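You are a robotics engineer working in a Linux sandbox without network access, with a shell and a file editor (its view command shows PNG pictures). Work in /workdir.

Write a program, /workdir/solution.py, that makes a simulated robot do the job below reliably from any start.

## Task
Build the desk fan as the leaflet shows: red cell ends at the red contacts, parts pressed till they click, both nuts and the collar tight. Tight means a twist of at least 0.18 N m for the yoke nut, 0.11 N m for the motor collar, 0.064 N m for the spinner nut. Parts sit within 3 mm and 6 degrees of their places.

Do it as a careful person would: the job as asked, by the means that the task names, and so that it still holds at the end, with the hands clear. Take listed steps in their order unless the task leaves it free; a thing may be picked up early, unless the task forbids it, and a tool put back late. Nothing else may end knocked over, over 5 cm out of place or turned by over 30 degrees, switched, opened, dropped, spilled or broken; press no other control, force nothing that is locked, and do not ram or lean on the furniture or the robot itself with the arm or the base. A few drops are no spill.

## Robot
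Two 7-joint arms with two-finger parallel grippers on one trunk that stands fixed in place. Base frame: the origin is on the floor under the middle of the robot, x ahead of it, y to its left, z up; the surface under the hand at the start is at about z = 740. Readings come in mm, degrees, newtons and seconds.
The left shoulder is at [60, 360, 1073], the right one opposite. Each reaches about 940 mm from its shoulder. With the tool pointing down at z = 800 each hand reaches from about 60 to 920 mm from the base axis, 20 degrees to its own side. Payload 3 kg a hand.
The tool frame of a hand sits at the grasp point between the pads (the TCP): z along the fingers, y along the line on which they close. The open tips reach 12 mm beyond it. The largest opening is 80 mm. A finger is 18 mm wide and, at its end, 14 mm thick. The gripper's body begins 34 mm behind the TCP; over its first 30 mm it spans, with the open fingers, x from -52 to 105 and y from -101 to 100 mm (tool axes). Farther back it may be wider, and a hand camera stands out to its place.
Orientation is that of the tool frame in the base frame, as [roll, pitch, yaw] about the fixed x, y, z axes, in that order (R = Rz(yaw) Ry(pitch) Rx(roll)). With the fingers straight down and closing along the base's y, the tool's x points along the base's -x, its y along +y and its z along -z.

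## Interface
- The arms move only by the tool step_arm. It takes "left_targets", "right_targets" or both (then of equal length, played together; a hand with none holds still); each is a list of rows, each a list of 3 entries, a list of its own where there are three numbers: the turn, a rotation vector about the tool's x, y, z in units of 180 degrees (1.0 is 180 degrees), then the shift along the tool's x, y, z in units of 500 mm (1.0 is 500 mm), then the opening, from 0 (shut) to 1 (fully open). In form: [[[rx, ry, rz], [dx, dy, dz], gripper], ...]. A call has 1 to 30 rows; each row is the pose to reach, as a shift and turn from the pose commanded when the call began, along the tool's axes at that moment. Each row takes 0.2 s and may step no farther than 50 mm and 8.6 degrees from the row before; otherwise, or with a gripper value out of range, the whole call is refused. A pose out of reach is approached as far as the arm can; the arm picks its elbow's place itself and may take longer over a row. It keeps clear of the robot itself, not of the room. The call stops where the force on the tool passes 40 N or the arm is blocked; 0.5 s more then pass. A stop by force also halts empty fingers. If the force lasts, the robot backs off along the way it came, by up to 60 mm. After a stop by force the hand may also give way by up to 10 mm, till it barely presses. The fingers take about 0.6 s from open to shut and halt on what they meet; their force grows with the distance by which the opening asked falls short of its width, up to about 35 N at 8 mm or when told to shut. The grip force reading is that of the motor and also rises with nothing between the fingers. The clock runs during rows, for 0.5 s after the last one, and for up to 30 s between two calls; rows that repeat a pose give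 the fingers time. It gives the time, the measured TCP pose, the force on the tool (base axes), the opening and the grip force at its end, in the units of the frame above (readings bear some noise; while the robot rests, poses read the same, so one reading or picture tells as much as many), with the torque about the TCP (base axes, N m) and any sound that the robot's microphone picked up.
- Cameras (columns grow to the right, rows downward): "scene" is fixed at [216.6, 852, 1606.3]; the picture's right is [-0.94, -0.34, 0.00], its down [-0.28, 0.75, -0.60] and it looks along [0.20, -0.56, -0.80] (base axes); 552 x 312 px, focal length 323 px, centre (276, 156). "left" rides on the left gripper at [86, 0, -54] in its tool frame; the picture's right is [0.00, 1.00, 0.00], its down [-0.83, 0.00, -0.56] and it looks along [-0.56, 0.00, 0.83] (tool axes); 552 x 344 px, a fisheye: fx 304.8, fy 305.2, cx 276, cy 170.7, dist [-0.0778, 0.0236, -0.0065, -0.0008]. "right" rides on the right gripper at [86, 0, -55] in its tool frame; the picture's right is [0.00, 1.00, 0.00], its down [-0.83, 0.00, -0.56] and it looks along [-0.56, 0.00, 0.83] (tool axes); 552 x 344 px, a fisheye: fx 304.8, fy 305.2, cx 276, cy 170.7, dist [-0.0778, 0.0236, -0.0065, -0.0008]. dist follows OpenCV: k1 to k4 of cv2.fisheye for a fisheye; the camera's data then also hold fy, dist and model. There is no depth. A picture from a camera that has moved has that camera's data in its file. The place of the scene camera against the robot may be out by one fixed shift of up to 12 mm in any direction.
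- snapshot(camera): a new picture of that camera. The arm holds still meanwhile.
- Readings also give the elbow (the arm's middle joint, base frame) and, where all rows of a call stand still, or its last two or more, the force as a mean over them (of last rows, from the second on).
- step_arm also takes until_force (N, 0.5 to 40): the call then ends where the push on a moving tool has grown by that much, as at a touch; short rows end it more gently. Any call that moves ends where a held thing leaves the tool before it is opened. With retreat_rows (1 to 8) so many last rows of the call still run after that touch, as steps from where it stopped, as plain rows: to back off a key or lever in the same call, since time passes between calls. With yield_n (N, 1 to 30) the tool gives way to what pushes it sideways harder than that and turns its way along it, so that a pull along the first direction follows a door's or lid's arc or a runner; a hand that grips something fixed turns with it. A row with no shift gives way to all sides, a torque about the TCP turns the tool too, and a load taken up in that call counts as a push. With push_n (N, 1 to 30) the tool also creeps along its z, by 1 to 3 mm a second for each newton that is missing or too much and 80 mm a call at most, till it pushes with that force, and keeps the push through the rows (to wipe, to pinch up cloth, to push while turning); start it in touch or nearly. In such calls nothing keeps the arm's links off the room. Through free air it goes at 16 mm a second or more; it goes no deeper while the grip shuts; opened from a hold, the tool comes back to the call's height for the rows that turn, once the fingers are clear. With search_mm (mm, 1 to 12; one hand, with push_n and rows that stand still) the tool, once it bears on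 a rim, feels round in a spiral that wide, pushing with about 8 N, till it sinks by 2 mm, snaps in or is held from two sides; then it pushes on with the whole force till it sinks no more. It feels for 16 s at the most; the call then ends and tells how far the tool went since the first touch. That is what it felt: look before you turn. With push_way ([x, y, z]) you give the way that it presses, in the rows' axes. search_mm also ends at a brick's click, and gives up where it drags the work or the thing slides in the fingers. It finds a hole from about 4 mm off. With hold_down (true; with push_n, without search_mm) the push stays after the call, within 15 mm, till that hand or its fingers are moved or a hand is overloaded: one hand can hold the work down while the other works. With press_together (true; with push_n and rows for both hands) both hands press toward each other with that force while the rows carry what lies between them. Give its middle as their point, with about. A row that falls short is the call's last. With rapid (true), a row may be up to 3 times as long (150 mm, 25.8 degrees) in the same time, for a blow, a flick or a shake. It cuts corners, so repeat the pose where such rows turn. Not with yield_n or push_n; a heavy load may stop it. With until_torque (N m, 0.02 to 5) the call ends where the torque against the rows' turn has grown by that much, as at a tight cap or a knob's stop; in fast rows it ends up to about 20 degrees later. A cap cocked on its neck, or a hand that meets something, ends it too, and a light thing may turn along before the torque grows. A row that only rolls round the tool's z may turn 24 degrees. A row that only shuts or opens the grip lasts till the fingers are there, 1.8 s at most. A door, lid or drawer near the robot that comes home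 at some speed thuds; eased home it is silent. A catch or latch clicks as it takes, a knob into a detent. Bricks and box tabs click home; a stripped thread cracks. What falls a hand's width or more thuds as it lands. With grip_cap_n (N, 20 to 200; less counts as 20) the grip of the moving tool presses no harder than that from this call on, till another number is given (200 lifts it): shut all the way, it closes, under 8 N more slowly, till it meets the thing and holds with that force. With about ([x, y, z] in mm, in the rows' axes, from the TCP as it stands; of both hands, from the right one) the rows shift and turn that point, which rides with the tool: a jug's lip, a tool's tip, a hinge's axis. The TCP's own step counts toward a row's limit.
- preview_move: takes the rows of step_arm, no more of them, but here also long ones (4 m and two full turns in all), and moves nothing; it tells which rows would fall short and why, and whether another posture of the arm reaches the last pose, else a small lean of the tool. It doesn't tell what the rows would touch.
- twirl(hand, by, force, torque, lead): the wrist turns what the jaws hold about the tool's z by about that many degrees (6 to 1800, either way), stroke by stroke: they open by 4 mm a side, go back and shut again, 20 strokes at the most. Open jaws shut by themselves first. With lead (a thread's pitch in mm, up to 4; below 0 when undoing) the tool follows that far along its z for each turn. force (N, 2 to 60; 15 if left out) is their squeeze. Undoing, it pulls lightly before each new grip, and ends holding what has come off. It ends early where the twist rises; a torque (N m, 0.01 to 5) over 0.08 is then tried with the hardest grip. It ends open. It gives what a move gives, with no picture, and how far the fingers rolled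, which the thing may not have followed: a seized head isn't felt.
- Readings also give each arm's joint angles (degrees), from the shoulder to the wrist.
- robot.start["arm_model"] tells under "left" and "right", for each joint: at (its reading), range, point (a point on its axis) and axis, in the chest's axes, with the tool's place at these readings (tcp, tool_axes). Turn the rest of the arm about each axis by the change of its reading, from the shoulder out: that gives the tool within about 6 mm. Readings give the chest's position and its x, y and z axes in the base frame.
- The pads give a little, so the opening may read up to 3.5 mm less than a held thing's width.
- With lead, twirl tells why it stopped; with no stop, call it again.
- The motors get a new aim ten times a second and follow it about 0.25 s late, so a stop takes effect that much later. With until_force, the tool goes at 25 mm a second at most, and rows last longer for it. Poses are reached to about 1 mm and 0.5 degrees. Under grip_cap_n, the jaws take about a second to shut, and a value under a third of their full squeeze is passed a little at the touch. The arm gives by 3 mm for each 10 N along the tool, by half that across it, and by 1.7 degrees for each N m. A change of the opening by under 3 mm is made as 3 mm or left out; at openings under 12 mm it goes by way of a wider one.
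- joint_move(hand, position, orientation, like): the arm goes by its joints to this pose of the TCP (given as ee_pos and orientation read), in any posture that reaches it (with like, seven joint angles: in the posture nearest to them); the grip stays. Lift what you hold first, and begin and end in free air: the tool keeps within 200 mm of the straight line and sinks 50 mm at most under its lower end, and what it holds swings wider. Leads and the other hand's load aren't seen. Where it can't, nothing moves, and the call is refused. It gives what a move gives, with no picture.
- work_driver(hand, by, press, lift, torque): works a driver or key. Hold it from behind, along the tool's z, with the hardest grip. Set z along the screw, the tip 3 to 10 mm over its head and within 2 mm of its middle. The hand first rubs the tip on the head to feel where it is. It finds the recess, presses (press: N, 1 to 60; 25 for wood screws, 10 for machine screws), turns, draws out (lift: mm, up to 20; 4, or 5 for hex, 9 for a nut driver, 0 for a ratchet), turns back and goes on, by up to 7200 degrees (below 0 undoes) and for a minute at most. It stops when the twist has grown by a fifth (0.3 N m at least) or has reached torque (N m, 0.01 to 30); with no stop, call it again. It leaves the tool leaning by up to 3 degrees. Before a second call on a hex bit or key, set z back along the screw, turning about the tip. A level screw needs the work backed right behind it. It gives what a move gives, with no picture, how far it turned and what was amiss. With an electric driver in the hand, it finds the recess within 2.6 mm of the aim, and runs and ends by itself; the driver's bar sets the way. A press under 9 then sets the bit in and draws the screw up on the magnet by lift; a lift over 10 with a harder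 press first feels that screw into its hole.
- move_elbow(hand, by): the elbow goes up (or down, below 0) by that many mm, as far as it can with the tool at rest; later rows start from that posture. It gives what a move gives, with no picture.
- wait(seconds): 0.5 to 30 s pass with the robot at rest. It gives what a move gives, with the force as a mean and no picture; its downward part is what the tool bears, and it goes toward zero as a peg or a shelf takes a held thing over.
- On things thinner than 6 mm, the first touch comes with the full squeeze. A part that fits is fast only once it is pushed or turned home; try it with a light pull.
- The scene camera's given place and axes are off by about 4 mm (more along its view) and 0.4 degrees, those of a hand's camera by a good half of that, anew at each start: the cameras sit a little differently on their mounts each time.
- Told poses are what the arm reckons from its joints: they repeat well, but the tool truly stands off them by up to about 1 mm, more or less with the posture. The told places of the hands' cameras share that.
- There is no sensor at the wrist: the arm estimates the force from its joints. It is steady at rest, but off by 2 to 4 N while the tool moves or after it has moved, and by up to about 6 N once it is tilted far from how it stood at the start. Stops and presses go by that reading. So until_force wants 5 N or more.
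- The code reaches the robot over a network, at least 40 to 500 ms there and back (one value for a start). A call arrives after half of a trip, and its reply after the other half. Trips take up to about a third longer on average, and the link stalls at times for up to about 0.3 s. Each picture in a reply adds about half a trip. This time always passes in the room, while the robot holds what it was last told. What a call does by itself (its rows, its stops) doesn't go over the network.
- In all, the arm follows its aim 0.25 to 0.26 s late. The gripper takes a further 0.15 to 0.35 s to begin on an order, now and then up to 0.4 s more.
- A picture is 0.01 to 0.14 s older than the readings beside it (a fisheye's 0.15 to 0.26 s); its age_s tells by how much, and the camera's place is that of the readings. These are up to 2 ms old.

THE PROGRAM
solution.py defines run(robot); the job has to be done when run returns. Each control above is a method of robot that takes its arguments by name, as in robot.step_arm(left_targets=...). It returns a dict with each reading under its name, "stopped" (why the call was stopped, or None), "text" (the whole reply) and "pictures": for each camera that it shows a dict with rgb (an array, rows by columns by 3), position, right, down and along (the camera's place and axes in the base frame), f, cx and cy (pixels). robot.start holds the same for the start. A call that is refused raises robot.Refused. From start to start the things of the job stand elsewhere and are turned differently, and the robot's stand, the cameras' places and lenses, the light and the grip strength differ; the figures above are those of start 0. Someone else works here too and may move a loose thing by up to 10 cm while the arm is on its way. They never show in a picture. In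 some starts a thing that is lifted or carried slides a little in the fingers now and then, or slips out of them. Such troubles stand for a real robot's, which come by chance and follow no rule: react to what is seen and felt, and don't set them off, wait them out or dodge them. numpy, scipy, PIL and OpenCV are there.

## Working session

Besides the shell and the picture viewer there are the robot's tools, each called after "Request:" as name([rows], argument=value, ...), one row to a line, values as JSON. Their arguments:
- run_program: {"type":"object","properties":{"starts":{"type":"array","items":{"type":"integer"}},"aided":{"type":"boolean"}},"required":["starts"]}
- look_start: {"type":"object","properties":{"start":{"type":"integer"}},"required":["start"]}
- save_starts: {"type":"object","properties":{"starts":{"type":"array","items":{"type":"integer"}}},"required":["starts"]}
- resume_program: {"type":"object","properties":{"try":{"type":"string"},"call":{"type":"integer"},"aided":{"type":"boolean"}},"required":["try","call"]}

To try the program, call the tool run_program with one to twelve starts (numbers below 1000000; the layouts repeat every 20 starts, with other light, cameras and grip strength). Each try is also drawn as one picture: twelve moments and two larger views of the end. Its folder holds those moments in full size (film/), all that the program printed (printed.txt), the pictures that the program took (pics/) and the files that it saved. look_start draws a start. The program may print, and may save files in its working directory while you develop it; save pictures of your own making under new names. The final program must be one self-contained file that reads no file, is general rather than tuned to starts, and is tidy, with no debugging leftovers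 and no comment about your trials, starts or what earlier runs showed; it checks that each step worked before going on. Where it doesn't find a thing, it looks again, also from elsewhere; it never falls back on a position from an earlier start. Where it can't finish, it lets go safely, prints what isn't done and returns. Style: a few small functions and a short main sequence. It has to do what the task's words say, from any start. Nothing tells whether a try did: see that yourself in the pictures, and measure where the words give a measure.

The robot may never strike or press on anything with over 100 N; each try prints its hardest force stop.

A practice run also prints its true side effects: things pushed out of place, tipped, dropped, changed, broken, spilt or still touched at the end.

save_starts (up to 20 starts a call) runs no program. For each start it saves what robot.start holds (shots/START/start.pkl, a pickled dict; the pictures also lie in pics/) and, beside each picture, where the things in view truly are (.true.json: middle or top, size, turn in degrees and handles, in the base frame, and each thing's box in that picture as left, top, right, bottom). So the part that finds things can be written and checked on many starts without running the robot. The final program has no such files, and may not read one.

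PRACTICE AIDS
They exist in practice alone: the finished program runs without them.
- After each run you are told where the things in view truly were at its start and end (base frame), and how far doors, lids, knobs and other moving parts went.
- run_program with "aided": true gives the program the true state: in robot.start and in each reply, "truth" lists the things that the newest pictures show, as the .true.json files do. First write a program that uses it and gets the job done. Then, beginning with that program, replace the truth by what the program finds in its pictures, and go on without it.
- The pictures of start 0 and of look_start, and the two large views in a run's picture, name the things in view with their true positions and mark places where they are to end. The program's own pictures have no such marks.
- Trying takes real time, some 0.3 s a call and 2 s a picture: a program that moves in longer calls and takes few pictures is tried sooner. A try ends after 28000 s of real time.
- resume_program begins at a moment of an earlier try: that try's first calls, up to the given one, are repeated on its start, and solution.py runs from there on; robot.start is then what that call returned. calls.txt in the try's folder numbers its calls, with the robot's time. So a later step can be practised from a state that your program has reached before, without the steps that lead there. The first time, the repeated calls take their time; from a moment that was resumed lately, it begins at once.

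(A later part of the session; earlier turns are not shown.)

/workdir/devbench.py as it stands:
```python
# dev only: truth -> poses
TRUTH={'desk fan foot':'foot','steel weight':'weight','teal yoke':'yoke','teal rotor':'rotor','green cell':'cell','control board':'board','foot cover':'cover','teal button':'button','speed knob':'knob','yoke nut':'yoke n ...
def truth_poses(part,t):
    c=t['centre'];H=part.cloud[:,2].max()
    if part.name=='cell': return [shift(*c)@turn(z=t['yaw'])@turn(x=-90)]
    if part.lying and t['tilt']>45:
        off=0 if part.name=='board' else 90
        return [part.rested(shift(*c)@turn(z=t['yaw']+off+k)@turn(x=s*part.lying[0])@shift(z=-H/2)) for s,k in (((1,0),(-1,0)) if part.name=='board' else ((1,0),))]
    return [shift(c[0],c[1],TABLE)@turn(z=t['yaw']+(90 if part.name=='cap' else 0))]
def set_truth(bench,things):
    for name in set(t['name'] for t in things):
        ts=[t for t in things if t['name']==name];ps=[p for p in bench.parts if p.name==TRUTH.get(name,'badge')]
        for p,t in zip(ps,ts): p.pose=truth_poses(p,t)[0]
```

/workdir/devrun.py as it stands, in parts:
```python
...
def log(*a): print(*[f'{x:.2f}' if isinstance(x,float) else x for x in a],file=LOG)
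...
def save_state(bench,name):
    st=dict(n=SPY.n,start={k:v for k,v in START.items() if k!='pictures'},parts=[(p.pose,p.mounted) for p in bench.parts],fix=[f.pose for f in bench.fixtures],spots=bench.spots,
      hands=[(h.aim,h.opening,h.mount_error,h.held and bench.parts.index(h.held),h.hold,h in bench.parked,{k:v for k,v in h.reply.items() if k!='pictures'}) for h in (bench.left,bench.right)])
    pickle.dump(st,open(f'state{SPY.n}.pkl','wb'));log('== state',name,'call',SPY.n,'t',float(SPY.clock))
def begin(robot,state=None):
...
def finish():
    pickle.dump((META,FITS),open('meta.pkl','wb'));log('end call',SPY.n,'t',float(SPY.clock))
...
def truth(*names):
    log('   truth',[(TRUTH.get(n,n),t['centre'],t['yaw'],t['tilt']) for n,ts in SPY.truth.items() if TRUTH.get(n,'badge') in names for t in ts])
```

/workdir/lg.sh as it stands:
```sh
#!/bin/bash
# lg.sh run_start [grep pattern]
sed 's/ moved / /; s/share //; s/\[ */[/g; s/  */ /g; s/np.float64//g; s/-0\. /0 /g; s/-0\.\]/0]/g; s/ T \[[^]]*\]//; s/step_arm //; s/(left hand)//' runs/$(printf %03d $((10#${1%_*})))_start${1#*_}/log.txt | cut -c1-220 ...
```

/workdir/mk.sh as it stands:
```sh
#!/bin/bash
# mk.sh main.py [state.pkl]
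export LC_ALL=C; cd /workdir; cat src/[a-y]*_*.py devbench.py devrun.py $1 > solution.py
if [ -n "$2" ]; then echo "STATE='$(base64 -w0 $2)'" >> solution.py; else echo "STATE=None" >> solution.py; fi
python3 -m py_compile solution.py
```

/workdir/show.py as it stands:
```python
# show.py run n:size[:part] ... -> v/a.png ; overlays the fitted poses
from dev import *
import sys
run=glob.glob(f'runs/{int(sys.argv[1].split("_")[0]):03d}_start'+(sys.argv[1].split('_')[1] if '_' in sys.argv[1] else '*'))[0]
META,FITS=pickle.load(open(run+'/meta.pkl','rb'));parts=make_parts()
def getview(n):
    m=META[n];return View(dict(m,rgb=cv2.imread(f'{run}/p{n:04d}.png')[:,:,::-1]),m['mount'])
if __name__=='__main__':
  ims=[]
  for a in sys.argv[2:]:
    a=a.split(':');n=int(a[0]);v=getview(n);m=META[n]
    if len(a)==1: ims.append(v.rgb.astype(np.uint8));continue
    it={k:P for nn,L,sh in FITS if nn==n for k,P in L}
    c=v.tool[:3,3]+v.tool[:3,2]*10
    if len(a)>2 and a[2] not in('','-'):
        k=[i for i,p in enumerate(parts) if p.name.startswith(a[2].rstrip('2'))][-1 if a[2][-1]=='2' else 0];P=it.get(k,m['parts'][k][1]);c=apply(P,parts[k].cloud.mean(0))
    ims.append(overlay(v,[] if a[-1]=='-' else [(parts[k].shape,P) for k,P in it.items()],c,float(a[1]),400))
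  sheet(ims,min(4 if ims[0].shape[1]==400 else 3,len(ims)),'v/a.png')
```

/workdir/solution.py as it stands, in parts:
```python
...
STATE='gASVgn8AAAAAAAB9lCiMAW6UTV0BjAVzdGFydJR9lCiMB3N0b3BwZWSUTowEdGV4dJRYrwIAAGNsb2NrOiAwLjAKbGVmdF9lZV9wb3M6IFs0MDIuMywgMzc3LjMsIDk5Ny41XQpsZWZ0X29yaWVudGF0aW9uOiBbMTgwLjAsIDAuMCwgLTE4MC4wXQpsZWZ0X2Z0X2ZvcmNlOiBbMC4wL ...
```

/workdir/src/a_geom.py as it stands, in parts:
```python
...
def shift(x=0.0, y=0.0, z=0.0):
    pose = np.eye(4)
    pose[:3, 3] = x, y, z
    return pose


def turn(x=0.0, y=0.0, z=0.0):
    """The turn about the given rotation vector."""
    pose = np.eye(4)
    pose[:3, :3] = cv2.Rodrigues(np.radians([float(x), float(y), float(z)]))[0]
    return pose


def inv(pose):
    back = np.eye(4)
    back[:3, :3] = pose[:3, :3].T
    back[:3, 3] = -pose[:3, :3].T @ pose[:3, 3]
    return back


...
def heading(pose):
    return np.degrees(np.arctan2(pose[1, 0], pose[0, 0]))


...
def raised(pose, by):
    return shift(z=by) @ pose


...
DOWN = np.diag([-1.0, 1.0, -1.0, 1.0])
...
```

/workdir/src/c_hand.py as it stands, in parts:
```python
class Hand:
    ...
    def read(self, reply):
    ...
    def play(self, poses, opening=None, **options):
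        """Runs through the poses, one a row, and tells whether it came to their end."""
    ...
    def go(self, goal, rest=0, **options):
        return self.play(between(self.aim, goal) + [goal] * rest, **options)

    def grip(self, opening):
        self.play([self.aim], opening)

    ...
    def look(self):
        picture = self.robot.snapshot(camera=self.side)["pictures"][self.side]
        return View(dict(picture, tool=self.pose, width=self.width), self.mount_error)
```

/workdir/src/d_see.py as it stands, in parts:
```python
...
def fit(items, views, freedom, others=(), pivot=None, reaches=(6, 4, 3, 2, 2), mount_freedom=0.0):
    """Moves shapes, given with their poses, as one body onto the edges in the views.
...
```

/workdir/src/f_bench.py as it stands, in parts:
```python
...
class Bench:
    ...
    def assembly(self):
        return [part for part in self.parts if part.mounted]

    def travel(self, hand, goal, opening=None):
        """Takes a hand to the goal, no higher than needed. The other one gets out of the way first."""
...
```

```bash
cd /workdir; ./lg.sh 19_29 | grep -v ' fit' | sed 's/\.0\b//g' | head -50
```

```text
[([512, 249, 793], 124), ([512, 249, 769], 161)] [512.5 248.8 740.7] 162.40
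stroke 57 [-0.9 -0.3 -1.3] 0.11 0.09
[([512, 247, 793], 67), ([512, 247, 769], 160)] [512.7 246.5 740.7] 161.49
stroke 57 [-2.4 0.4 -0.4] -0.07 0.03
[([513, 244, 793], 10), ([513, 244, 769], 157)] [512.8 243.9 740.7] 161.86
stroke 57 [-1.8 -0.2 -0.5] -0.02 0.02
[([513, 241, 793], -47), ([513, 241, 769], 154)] [513.6 241.1 740.7] 162.96
stroke 57 [-1. -1.3 -0.6] 0.08 0.07
[([514, 238, 793], -103), ([514, 238, 769], 147)] [514.4 238.1 740.7] 165.02
stroke 60 [-2.1 0.3 0.7] 0.22 0.25
[([512, 236, 792], -160), ([512, 236, 769], 151)] [512.4 235.7 740.7] 165.09
stroke 60 [-1.4 0.6 -1.6] 0.11 0.14
[([513, 234, 792], 142), ([513, 234, 769], 149)] [512.5 233.4 740.7] 168.02
stroke 63 [-4.1 0. -1.1] 0.05 0.04
[([510, 231, 792], 82), ([510, 231, 769], 154)] [511.3 231.5 740.7] 168.06
stroke 63 [-1.7 1.8 -1. ] 0.13 0.12
[([510, 230, 792], 20), ([510, 230, 769], 154)] [510.5 229.8 740.7] 167.58
stroke 63 [-1.8 1.6 -1.3] -0.02 0.09
[([509, 228, 792], -40), ([509, 228, 769], 152)] [509.9 228.2 740.7] 170.96
stroke 66 [-3.6 -1. -0.9] 0.08 0.03
[([507, 227, 791], -100), ([507, 227, 769], 156)] [508. 227.8 740.7] 170.59
stroke 66 [-1.3 -0.5 0.3] 0.00 0.02
[([506, 227, 791], -162), ([506, 227, 769], 158)] [506.7 226.8 740.7] 170.63
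stroke 66 [-1.8 1.4 -0.9] -0.09 -0.04
[([506, 225, 791], 138), ([506, 225, 769], 143)] [505.7 224.7 740.7] 170.89
stroke 66 [-2.4 0.8 -1.4] 0.19 0.11
[([500, 225, 791], 84), ([500, 225, 769], 97)] [504.1 225. 740.7] 171.47
stroke 66 [0.3 1.1 -1.3] -0.06 -0.02
[([492, 229, 791], 71), ([492, 229, 769], 88)] [504.3 223.8 740.7] 173.75
stroke 69 [0.1 1.1 -0.6] -0.01 -0.04
[([493, 227, 791], 70), ([493, 227, 769], 88)] [504.8 223.3 740.7] 174.77
stroke 69 [-1.2 -0.2 -1.9] 0.00 -0.05
== state seated call 430 t 749.20
end call 430 t 749.20
```

```bash
cd /workdir; ls runs/019_start29/ | grep '^p0' | tr '\n' ' '; python3 show.py 19_29 351 371 391 411 356:260:foot 391:260:foot 2>&1 | tail -3
```

```text
p0350.png p0351.png p0356.png p0361.png p0366.png p0371.png p0376.png p0381.png p0386.png p0391.png p0396.png p0401.png p0406.png p0411.png p0416.png p0421.png p0426.png 
```

View /workdir/v/a.png

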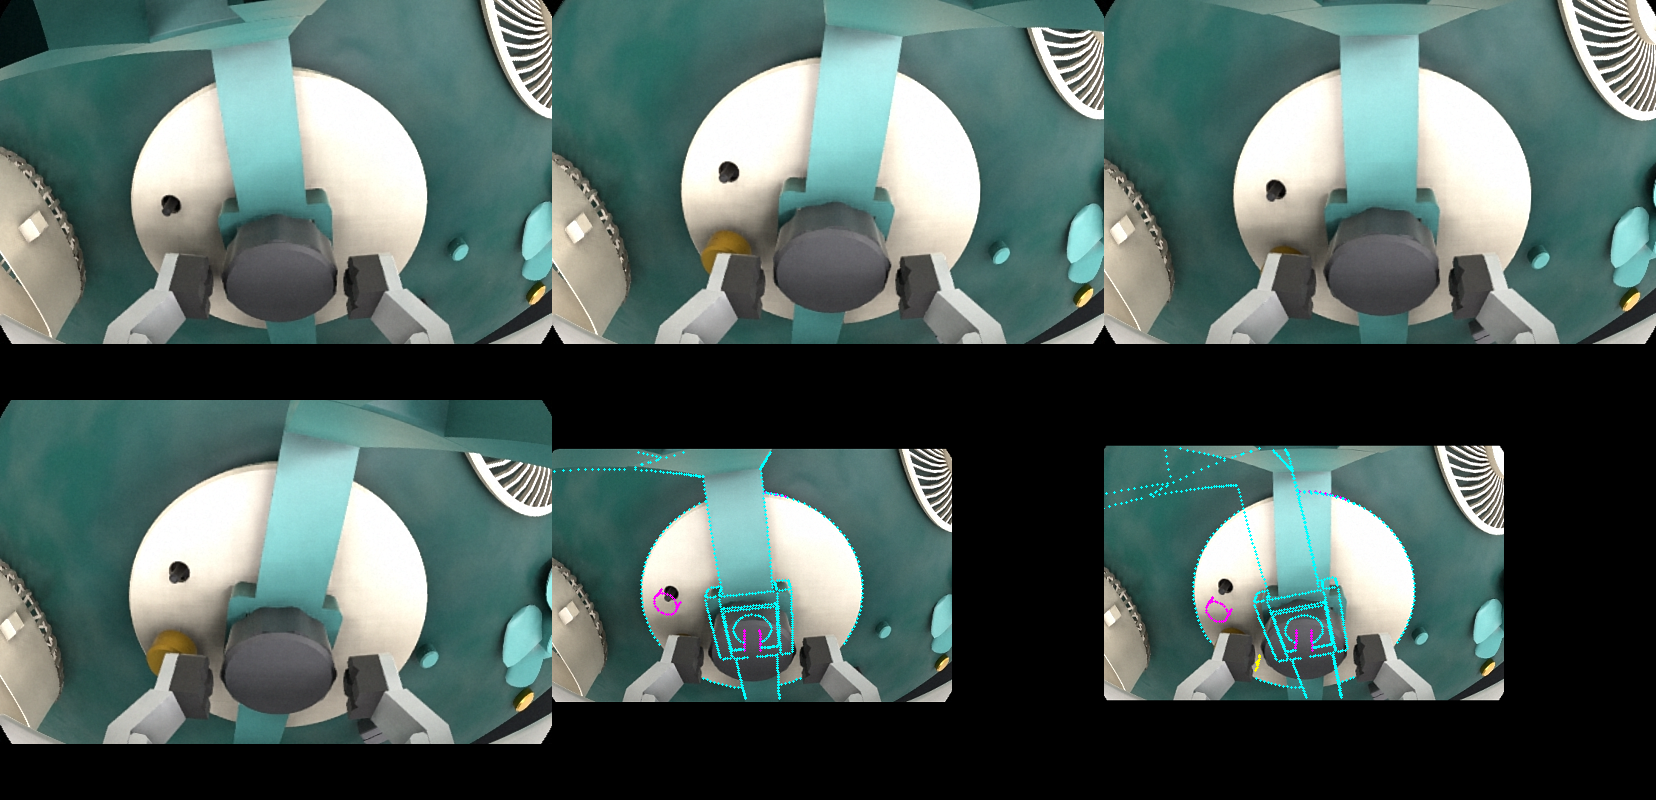

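```bash
cd /workdir
cat > t5.py <<'E'
def spun(tool,centre,angle): return shift(*centre)@turn(z=angle)@shift(*-centre)@tool
def tr(): return [(t['centre'],t['yaw']) for n in ('yoke nut','desk fan foot','teal yoke') for t in SPY.truth[n]]
def run(robot):
    b=begin(robot,STATE);hand=b.left;part=b.parts[9];hand.held=None
    try:
        hand.go(raised(hand.aim,90))
        hand.look();t=SPY.truth['desk fan foot'][0];c=b.foot.pose[:3,3];m=shift(*t['centre'][:2],0)@turn(z=t['yaw']-heading(b.foot.pose))@shift(-c[0],-c[1],0)
        for p in b.assembly(): p.pose=m@p.pose
        part.pose=raised(part.home,1);part.mounted=True
        def place(a,h=22):
            hand.look();t=SPY.truth['teal yoke'][0];return shift(*t['centre'][:2],782+h)@turn(z=t['yaw']-90+a)@DOWN
        b.travel(hand,raised(place(40),90),48);log(tr())
        def roll(a): return hand.aim@turn(z=a)
        hand.go(place(-53+90),until_force=6);save_state(b,'in')
        def stroke(by,push):
            hand.go(place(42+by/2));hand.grip(0);A=[roll(by/2),roll(by)];t0=hand.torque[2];p0=hand.pose
            hand.play([hand.aim]*3+A+[A[-1]]*3,**({'push_n':push} if push else {}));t1=hand.torque[2];F=hand.force;a=heading(hand.pose@inv(p0));z=hand.pose[2,3]
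            hand.aim=hand.pose
            hand.play([raised(hand.aim,push*.3)]);t2=hand.torque[2]
            hand.grip(48);hand.look();log('stroke',by,push,'turned',a,'F',F,'Tz',t0,t1,t2,hand.torque[2],'z',z,hand.pose[2,3],tr())
        for k in range(3): stroke(-22,20)
        for k in range(4):
            hand.go(place(53));r=hand.read(hand.robot.twirl(hand='left',by=22,torque=.25,lead=1.25));hand.aim=hand.pose;hand.opening=hand.width
            log(r['text'][:r['text'].find('clock')][:500] if k==0 else '',hand.width,hand.torque[2]);hand.look();log(tr())
        hand.grip(48)
        for push in (0,5,10,20,30,30): stroke(22,push)
    except Exception: log(traceback.format_exc())
    finish()
E
./mk.sh t5.py runs/019_start29/state430.pkl
```

```text
(no output)
```

Request:
resume_program(try="019_start29", call=430, aided=true)

```text
start 29: the program ran to its end; ended at 873 s after 87 calls; force stops 0; side effects: none; picture: runs/020_start29/film.png
truly, at the start (base frame, mm): desk fan foot middle [517.0, 248.0, 769.0], turned 174.0 degrees; steel weight middle [355.0, 576.0, 750.0], turned -66.0 degrees; teal yoke middle [419.0, 659.0, 789.0], turned 177.0 degrees; teal rotor middle [386.0, 34.0, 752.0], turned -90.0 degrees; green cell middle [344.0, 326.0, 754.0], turned -91.0 degrees; green cell middle [343.0, 282.0, 754.0], turned -91.0 degrees; control board middle [310.0, 194.0, 746.0], turned 32.0 degrees; foot cover middle [377.0, 448.0, 755.0], turned -101.0 degrees; teal button middle [431.0, 138.0, 745.0], turned 74.0 degrees; speed knob middle [364.0, -174.0, 746.0], turned -61.0 degrees; yoke nut middle [398.0, -109.0, 749.0], turned -88.0 degrees; fan drum middle [569.0, 441.0, 774.0], turned -89.0 degrees; pivot cap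 middle [663.0, -26.0, 747.0], turned 158.0 degrees; pivot cap middle [380.0, 200.0, 747.0], turned 7.0 degrees; fan motor middle [549.0, -206.0, 756.0], turned 62.0 degrees; motor collar middle [597.0, -100.0, 750.0], turned -124.0 degrees
truly, at the end (base frame, mm): desk fan foot middle [495.0, 226.0, 769.0], turned -13.0 degrees; teal yoke middle [495.0, 226.0, 819.0], turned -12.0 degrees; teal rotor middle [386.0, 34.0, 752.0], turned -90.0 degrees; foot cover middle [495.0, 226.0, 767.0], turned -14.0 degrees; teal button middle [431.0, 157.0, 745.0], turned 176.0 degrees; speed knob middle [503.0, 179.0, 777.0], turned -75.0 degrees; yoke nut middle [495.0, 226.0, 791.0], turned -56.0 degrees; fan drum middle [569.0, 441.0, 774.0], turned -89.0 degrees; pivot cap middle [663.0, -26.0, 747.0], turned 158.0 degrees; pivot cap middle [380.0, 200.0, 747.0], turned 7.0 degrees; fan motor middle [549.0, -206.0, 756.0], turned 62.0 degrees; motor collar middle [597.0, -100.0, 750.0], turned -124.0 degrees; spinner nut middle [286.0, -88.0, 746.0], turned -92.0 degrees; fan guard middle [556.0, 37.0, 752.0], turned -2.0 degrees; hub cap middle [287.0, 50.0, 746.0], turned 67.0 degrees; cell cradle middle [344.0, 305.0, 744.0], turned -92.0 degrees
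```

```bash
cd /workdir; sed -i 's/cut -c1-220/cut -c1-${W:-220}/' lg.sh; W=420 ./lg.sh 20_29 | grep -v ' fit' | sed 's/\.0\b//g' | head -50
```

```text
[([493, 227, 791], 70), ([493, 227, 769], 88), ([493, 227, 819], 90)]
== state in call 437 t 764.00
stroke -22 20 turned 21.80 F [-6.3 3.3 19.9] Tz 0.16 0.02 0.02 0.05 z 803.30 803.30 [([493, 227, 791], 92), ([493, 227, 769], 88), ([493, 227, 819], 90)]
stroke -22 20 turned 21.80 F [-6.8 3.1 19.9] Tz 0.17 0.13 0.11 0.12 z 796.80 796.80 [([493, 227, 791], 114), ([493, 227, 769], 88), ([493, 227, 819], 90)]
stroke -22 20 turned 22.00 F [-5.7 1.4 18.9] Tz 0.16 0.08 0.07 0.08 z 795.90 795.90 [([493, 227, 791], 136), ([493, 227, 769], 88), ([493, 227, 819], 90)]
 # 461 twirl {'fingers rolled': 22, 'strokes': 1}
 61.20 0.14
[([492, 227, 791], 114), ([492, 227, 769], 88), ([492, 227, 819], 90)]
 # 465 twirl {'fingers rolled': 22, 'strokes': 1}
 61.20 0.14
[([492, 227, 791], 92), ([492, 227, 769], 88), ([492, 227, 819], 90)]
 # 469 twirl {'fingers rolled': 22, 'strokes': 1}
 60.00 0.12
[([492, 227, 791], 75), ([492, 227, 769], 82), ([492, 227, 819], 84)]
 # 473 twirl {'fingers rolled': 22, 'strokes': 1}
 61.20 0.17
[([492, 227, 791], 55), ([492, 227, 769], 66), ([492, 227, 819], 68)]
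stroke 22 0 turned -22.10 F [1.4 -0.7 -0.8] Tz 0.19 0.01 0.07 0.11 z 804.60 804.60 [([492, 227, 791], 33), ([492, 227, 769], 46), ([492, 227, 819], 47)]
stroke 22 5 turned -21.40 F [-0.5 0.6 4.3] Tz 0.03 0.34 0.41 0.12 z 803.30 802.10 [([493, 227, 791], 11), ([493, 227, 769], 34), ([493, 227, 819], 35)]
stroke 22 10 turned -21.20 F [-1.4 0.2 8.9] Tz 0.16 0.44 0.35 0.08 z 802.00 800.50 [([493, 228, 791], -9), ([493, 228, 769], 28), ([493, 228, 819], 29)]
stroke 22 20 turned -20.70 F [-5. 2.6 21.6] Tz 0.13 0.64 0.44 0.09 z 798.10 798.10 [([492, 228, 791], -14), ([492, 228, 769], 28), ([492, 228, 819], 29)]
stroke 22 30 turned -19.90 F [-2.8 2.2 27.5] Tz 0.04 1.06 0.36 0.15 z 794.20 794.20 [([495, 227, 791], -35), ([495, 227, 769], 7), ([495, 227, 819], 9)]
stroke 22 30 turned -20.20 F [-1.6 1.6 32.5] Tz 0.16 0.83 0.20 0.00 z 794.10 794.30 [([495, 226, 791], -56), ([495, 226, 769], -13), ([495, 226, 819], -12)]
end call 517 t 872.80
```

```bash
cd /workdir && ls && wc -l src/* && cat mk.sh
```

```text
__pycache__
ba.py
data
det0.py
det1.py
dev.py
devbench.py
devdata.py
devrun.py
env.sh
lg.sh
lib0.py
m1.py
m2.py
m3.py
me_left3.pkl
mk.sh
parts3.pkl
pics
runs
shots
show.py
solution.py
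src
start0
t1.py
t2.py
t3.py
t4.py
t5.py
tools.py
tplan.py
v
   87 src/a_geom.py
   78 src/b_kin.py
   69 src/c_hand.py
  277 src/d_see.py
  112 src/e_parts.py
  103 src/ea_find.py
  168 src/f_bench.py
  133 src/g_work.py
 1027 total
#!/bin/bash
# mk.sh main.py [state.pkl]
export LC_ALL=C; cd /workdir; cat src/[a-y]*_*.py devbench.py devrun.py $1 > solution.py
if [ -n "$2" ]; then echo "STATE='$(base64 -w0 $2)'" >> solution.py; else echo "STATE=None" >> solution.py; fi
python3 -m py_compile solution.py
```

```bash
cd /workdir && cat src/a_geom.py src/b_kin.py src/c_hand.py
```

```text
from collections import namedtuple
from functools import cached_property
from itertools import islice

import numpy as np
import cv2
from scipy import ndimage
from scipy.optimize import linear_sum_assignment
from scipy.spatial import cKDTree
from scipy.spatial.transform import Rotation

TABLE = 740.4
HIGH = 1050.0
UP = np.array([0.0, 0.0, 1.0])


class Trouble(Exception):
    """A step did not work as it should."""


# ---------------------------------------------------------------- poses (4 x 4, mm and degrees)

def shift(x=0.0, y=0.0, z=0.0):
    pose = np.eye(4)
    pose[:3, 3] = x, y, z
    return pose


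def turn(x=0.0, y=0.0, z=0.0):
    """The turn about the given rotation vector."""
    pose = np.eye(4)
    pose[:3, :3] = cv2.Rodrigues(np.radians([float(x), float(y), float(z)]))[0]
    return pose


def inv(pose):
    back = np.eye(4)
    back[:3, :3] = pose[:3, :3].T
    back[:3, 3] = -pose[:3, :3].T @ pose[:3, 3]
    return back


def apply(pose, points):
    return np.asarray(points, float) @ pose[:3, :3].T + pose[:3, 3]


def rotvec(pose):
    return Rotation.from_matrix(pose[:3, :3]).as_rotvec(degrees=True)


def heading(pose):
    return np.degrees(np.arctan2(pose[1, 0], pose[0, 0]))


def lean(pose):
    """How far the z axis of a pose is from upright."""
    return np.degrees(np.arccos(np.clip(pose[2, 2], -1, 1)))


def wrap(angle, period=360.0):
    return (angle + period / 2) % period - period / 2


def raised(pose, by):
    return shift(z=by) @ pose


def apart(a, b):
    return float(np.linalg.norm(a[:3, 3] - b[:3, 3]))


DOWN = np.diag([-1.0, 1.0, -1.0, 1.0])


def swing_and_twist(tool):
    """Splits a tool pose into its tilt from straight down and its yaw."""
    axis = np.cross(-UP, tool[:3, 2])
    size = np.linalg.norm(axis)
    swing = axis / max(size, 1e-9) * np.degrees(np.arctan2(size, -tool[2, 2]))
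    return swing, heading(turn(*-swing) @ tool @ DOWN)


def between(start, goal, step=45.0):
    """Poses on the straight way to the goal."""
    change = rotvec(inv(start) @ goal)
    count = int(np.ceil(max(apart(start, goal) / step, np.linalg.norm(change) / 8, 1)))
    return [shift(*(goal[:3, 3] - start[:3, 3]) * s) @ start @ turn(*change * s) for s in np.arange(1, count + 1) / count]

# ---------------------------------------------------------------- the arms

class Chain:
    """The joints of one arm, to know beforehand what it can reach."""

    def __init__(self, model, chest):
        self.at, self.range = np.array(model["at"]), np.array(model["range"])
        self.points = np.array(model["point"]) + chest
        self.axes = np.array(model["axis"]) / np.linalg.norm(model["axis"], axis=1, keepdims=True)
        self.cross = np.array([np.cross(np.eye(3), axis) for axis in self.axes])
        self.tool = shift(*(np.array(model["tcp"]) + chest))
        self.tool[:3, :3] = Rotation.from_matrix(np.array(model["tool_axes"]).T).as_matrix()
        self.shoulder = self.points[0]
        self.sense = np.sign(self.axes[0, 2])

    def forward(self, joints):
        """The tool's pose, and a point on each joint's axis with that axis."""
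        angles = np.radians(joints - self.at)[:, None, None]
        turns = np.eye(3) + np.sin(angles) * self.cross + (1 - np.cos(angles)) * self.cross @ self.cross
        pose, points, axes = np.eye(4), np.empty((7, 3)), np.empty((7, 3))
        for k, (rotation, point) in enumerate(zip(turns, self.points)):
            points[k], axes[k] = pose[:3, :3] @ point + pose[:3, 3], pose[:3, :3] @ self.axes[k]
            pose[:3, :3] = pose[:3, :3] @ rotation
            pose[:3, 3] = points[k] - pose[:3, :3] @ point
        return pose @ self.tool, points, axes

    def solve(self, goal, joints, rounds=25):
        """The posture near the given one that reaches the goal well inside the joints' limits, or None."""
        for _ in range(rounds):
            pose, points, axes = self.forward(joints)
            miss = np.r_[(goal[:3, 3] - pose[:3, 3]) / 300, cv2.Rodrigues(goal[:3, :3] @ pose[:3, :3].T)[0].ravel()]
            if np.abs(miss).max() < 3e-3:
                return joints
            jacobian = np.vstack([np.cross(axes, pose[:3, 3] - points).T / 300, axes.T])
            change = jacobian.T @ np.linalg.solve(jacobian @ jacobian.T + 1e-3 * np.eye(6), miss)
            joints = joints + np.degrees(change) * min(1, 0.5 / np.abs(change).max())
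            joints = np.clip(joints, self.range[:, 0] + 2, self.range[:, 1] - 2)
        return None

    def track(self, poses, joints):
        for pose in poses:
            joints = None if joints is None else self.solve(pose, joints, 8)
        return joints

    def bearing(self, pose):
        offset = pose[:2, 3] - self.shoulder[:2]
        return np.degrees(np.arctan2(offset[1], offset[0]))

    def arc(self, start, goal, long_way):
        """Tool poses that lead round the shoulder to the goal, the wrist rolling the short or the long way."""
        def polar(pose):
            local = turn(z=-self.bearing(pose)) @ shift(*-self.shoulder) @ pose
            swing, yaw = swing_and_twist(local)
            return np.r_[self.bearing(pose), local[:3, 3], swing, yaw]

        def pose_at(p):
            return shift(*self.shoulder) @ turn(z=p[0]) @ shift(*p[1:4]) @ turn(*p[4:7]) @ turn(z=p[7]) @ DOWN

        first, change = polar(start), polar(goal) - polar(start)
        change[7] = wrap(change[7]) - long_way * np.copysign(360.0, wrap(change[7]))
        samples = [pose_at(first + s * change) for s in np.linspace(0, 1, 9)]
        count = int(8 * max(max(apart(a, b) / 46, np.linalg.norm(rotvec(inv(a) @ b)) / 8.2) for a, b in zip(samples, samples[1:]))) + 1
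        return [pose_at(first + change * (k + 1) / count) for k in range(count)]

    def posture(self, goal):
        """The elbow-up posture for a tool pose, or None."""
        bearing = self.bearing(goal)
        roll = wrap(self.sense * (bearing - swing_and_twist(goal)[1]) - self.range[6].mean()) + self.range[6].mean()
        far = np.clip((np.linalg.norm(goal[:2, 3] - self.shoulder[:2]) - 400) / 400, -0.5, 1)
        return self.solve(goal, np.array([self.sense * bearing, 10 + 45 * far, 0, 145 - 85 * far, 0, 30 + 40 * far, roll]))

    def slack(self, joints):
        """How many degrees a posture keeps from the nearest limit, a stretched elbow being one."""
        if joints is None:
            return -1.0
        return min((joints - self.range[:, 0]).min(), (self.range[:, 1] - joints).min(), (joints[3] - 40) / 2)


class Hand:
    """One arm with its gripper and camera. All goals are tool poses in the base frame."""

    def __init__(self, robot, side):
        self.robot, self.side = robot, side
        self.chain = Chain(robot.start["arm_model"][side], np.array(robot.start["chest position"]))
        self.mount_error, self.held, self.hold = np.eye(4), None, None
        self.read(robot.start)
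        self.aim = self.pose
        self.opening = 80.0 if self.width > 78 else 0.0

    def read(self, reply):
        self.reply = reply
        value = lambda name: np.array(reply[f"{self.side}_{name}"], float)
        self.pose = shift(*value("ee_pos"))
        self.pose[:3, :3] = Rotation.from_euler("xyz", value("orientation"), degrees=True).as_matrix()
        self.joints, self.width = value("joint angles"), float(value("gripper_width"))
        self.force, self.torque = value("ft_force"), value("torque")
        return reply

    def play(self, poses, opening=None, **options):
        """Runs through the poses, one a row, and tells whether it came to their end."""
        self.opening = self.opening if opening is None else float(np.clip(opening, 0, 80))
        for first in range(0, len(poses), 30):
            steps, last = [inv(self.aim) @ pose for pose in poses[first:first + 30]], poses[first:first + 30][-1]
            rows = [[(rotvec(s) / 180).tolist(), (s[:3, 3] / 500).tolist(), self.opening / 80] for s in steps]
            if self.read(self.robot.step_arm(**{f"{self.side}_targets": rows}, **options))["stopped"]:
                self.aim = self.pose
                return False
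            self.aim = self.pose if "push_n" in options else shift(*last[:3, 3]) @ turn(*rotvec(last))
        return True

    def go(self, goal, rest=0, **options):
        return self.play(between(self.aim, goal) + [goal] * rest, **options)

    def grip(self, opening):
        self.play([self.aim], opening)

    def approach(self, goal, by=7.0):
        """Comes down on the goal gently, and on the last bit makes up for what the arm lags behind its aim."""
        if not self.go(raised(goal, by), until_force=9):
            return False
        lag = inv(self.pose) @ self.aim
        return self.go(goal @ lag, until_force=9)

    def route(self, goal, height):
        """Poses that lead up to a height, round to the goal and down, if the arm can follow them."""
        start, over = (raised(pose, height - pose[2, 3]) for pose in (self.aim, goal))
        for long_way in (False, True):
            legs = between(self.aim, start), self.chain.arc(start, over, long_way), between(over, goal)
            if self.chain.track(sum(legs, []), self.joints) is not None:
                return legs
        return None

    def swing(self, goal):
        """Goes by the joints, high over the table, into the elbow-up posture above the goal."""
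        over = raised(goal, max(0, HIGH - goal[2, 3]))
        joints = self.chain.posture(over)
        if joints is None:
            raise Trouble("a pose is out of reach")
        self.go(raised(self.aim, max(0, HIGH - self.aim[2, 3])))
        angles = Rotation.from_matrix(over[:3, :3]).as_euler("xyz", degrees=True)
        self.read(self.robot.joint_move(hand=self.side, position=over[:3, 3].tolist(), orientation=angles.tolist(), like=joints.tolist()))
        self.aim = over

    def look(self):
        picture = self.robot.snapshot(camera=self.side)["pictures"][self.side]
        return View(dict(picture, tool=self.pose, width=self.width), self.mount_error)
```

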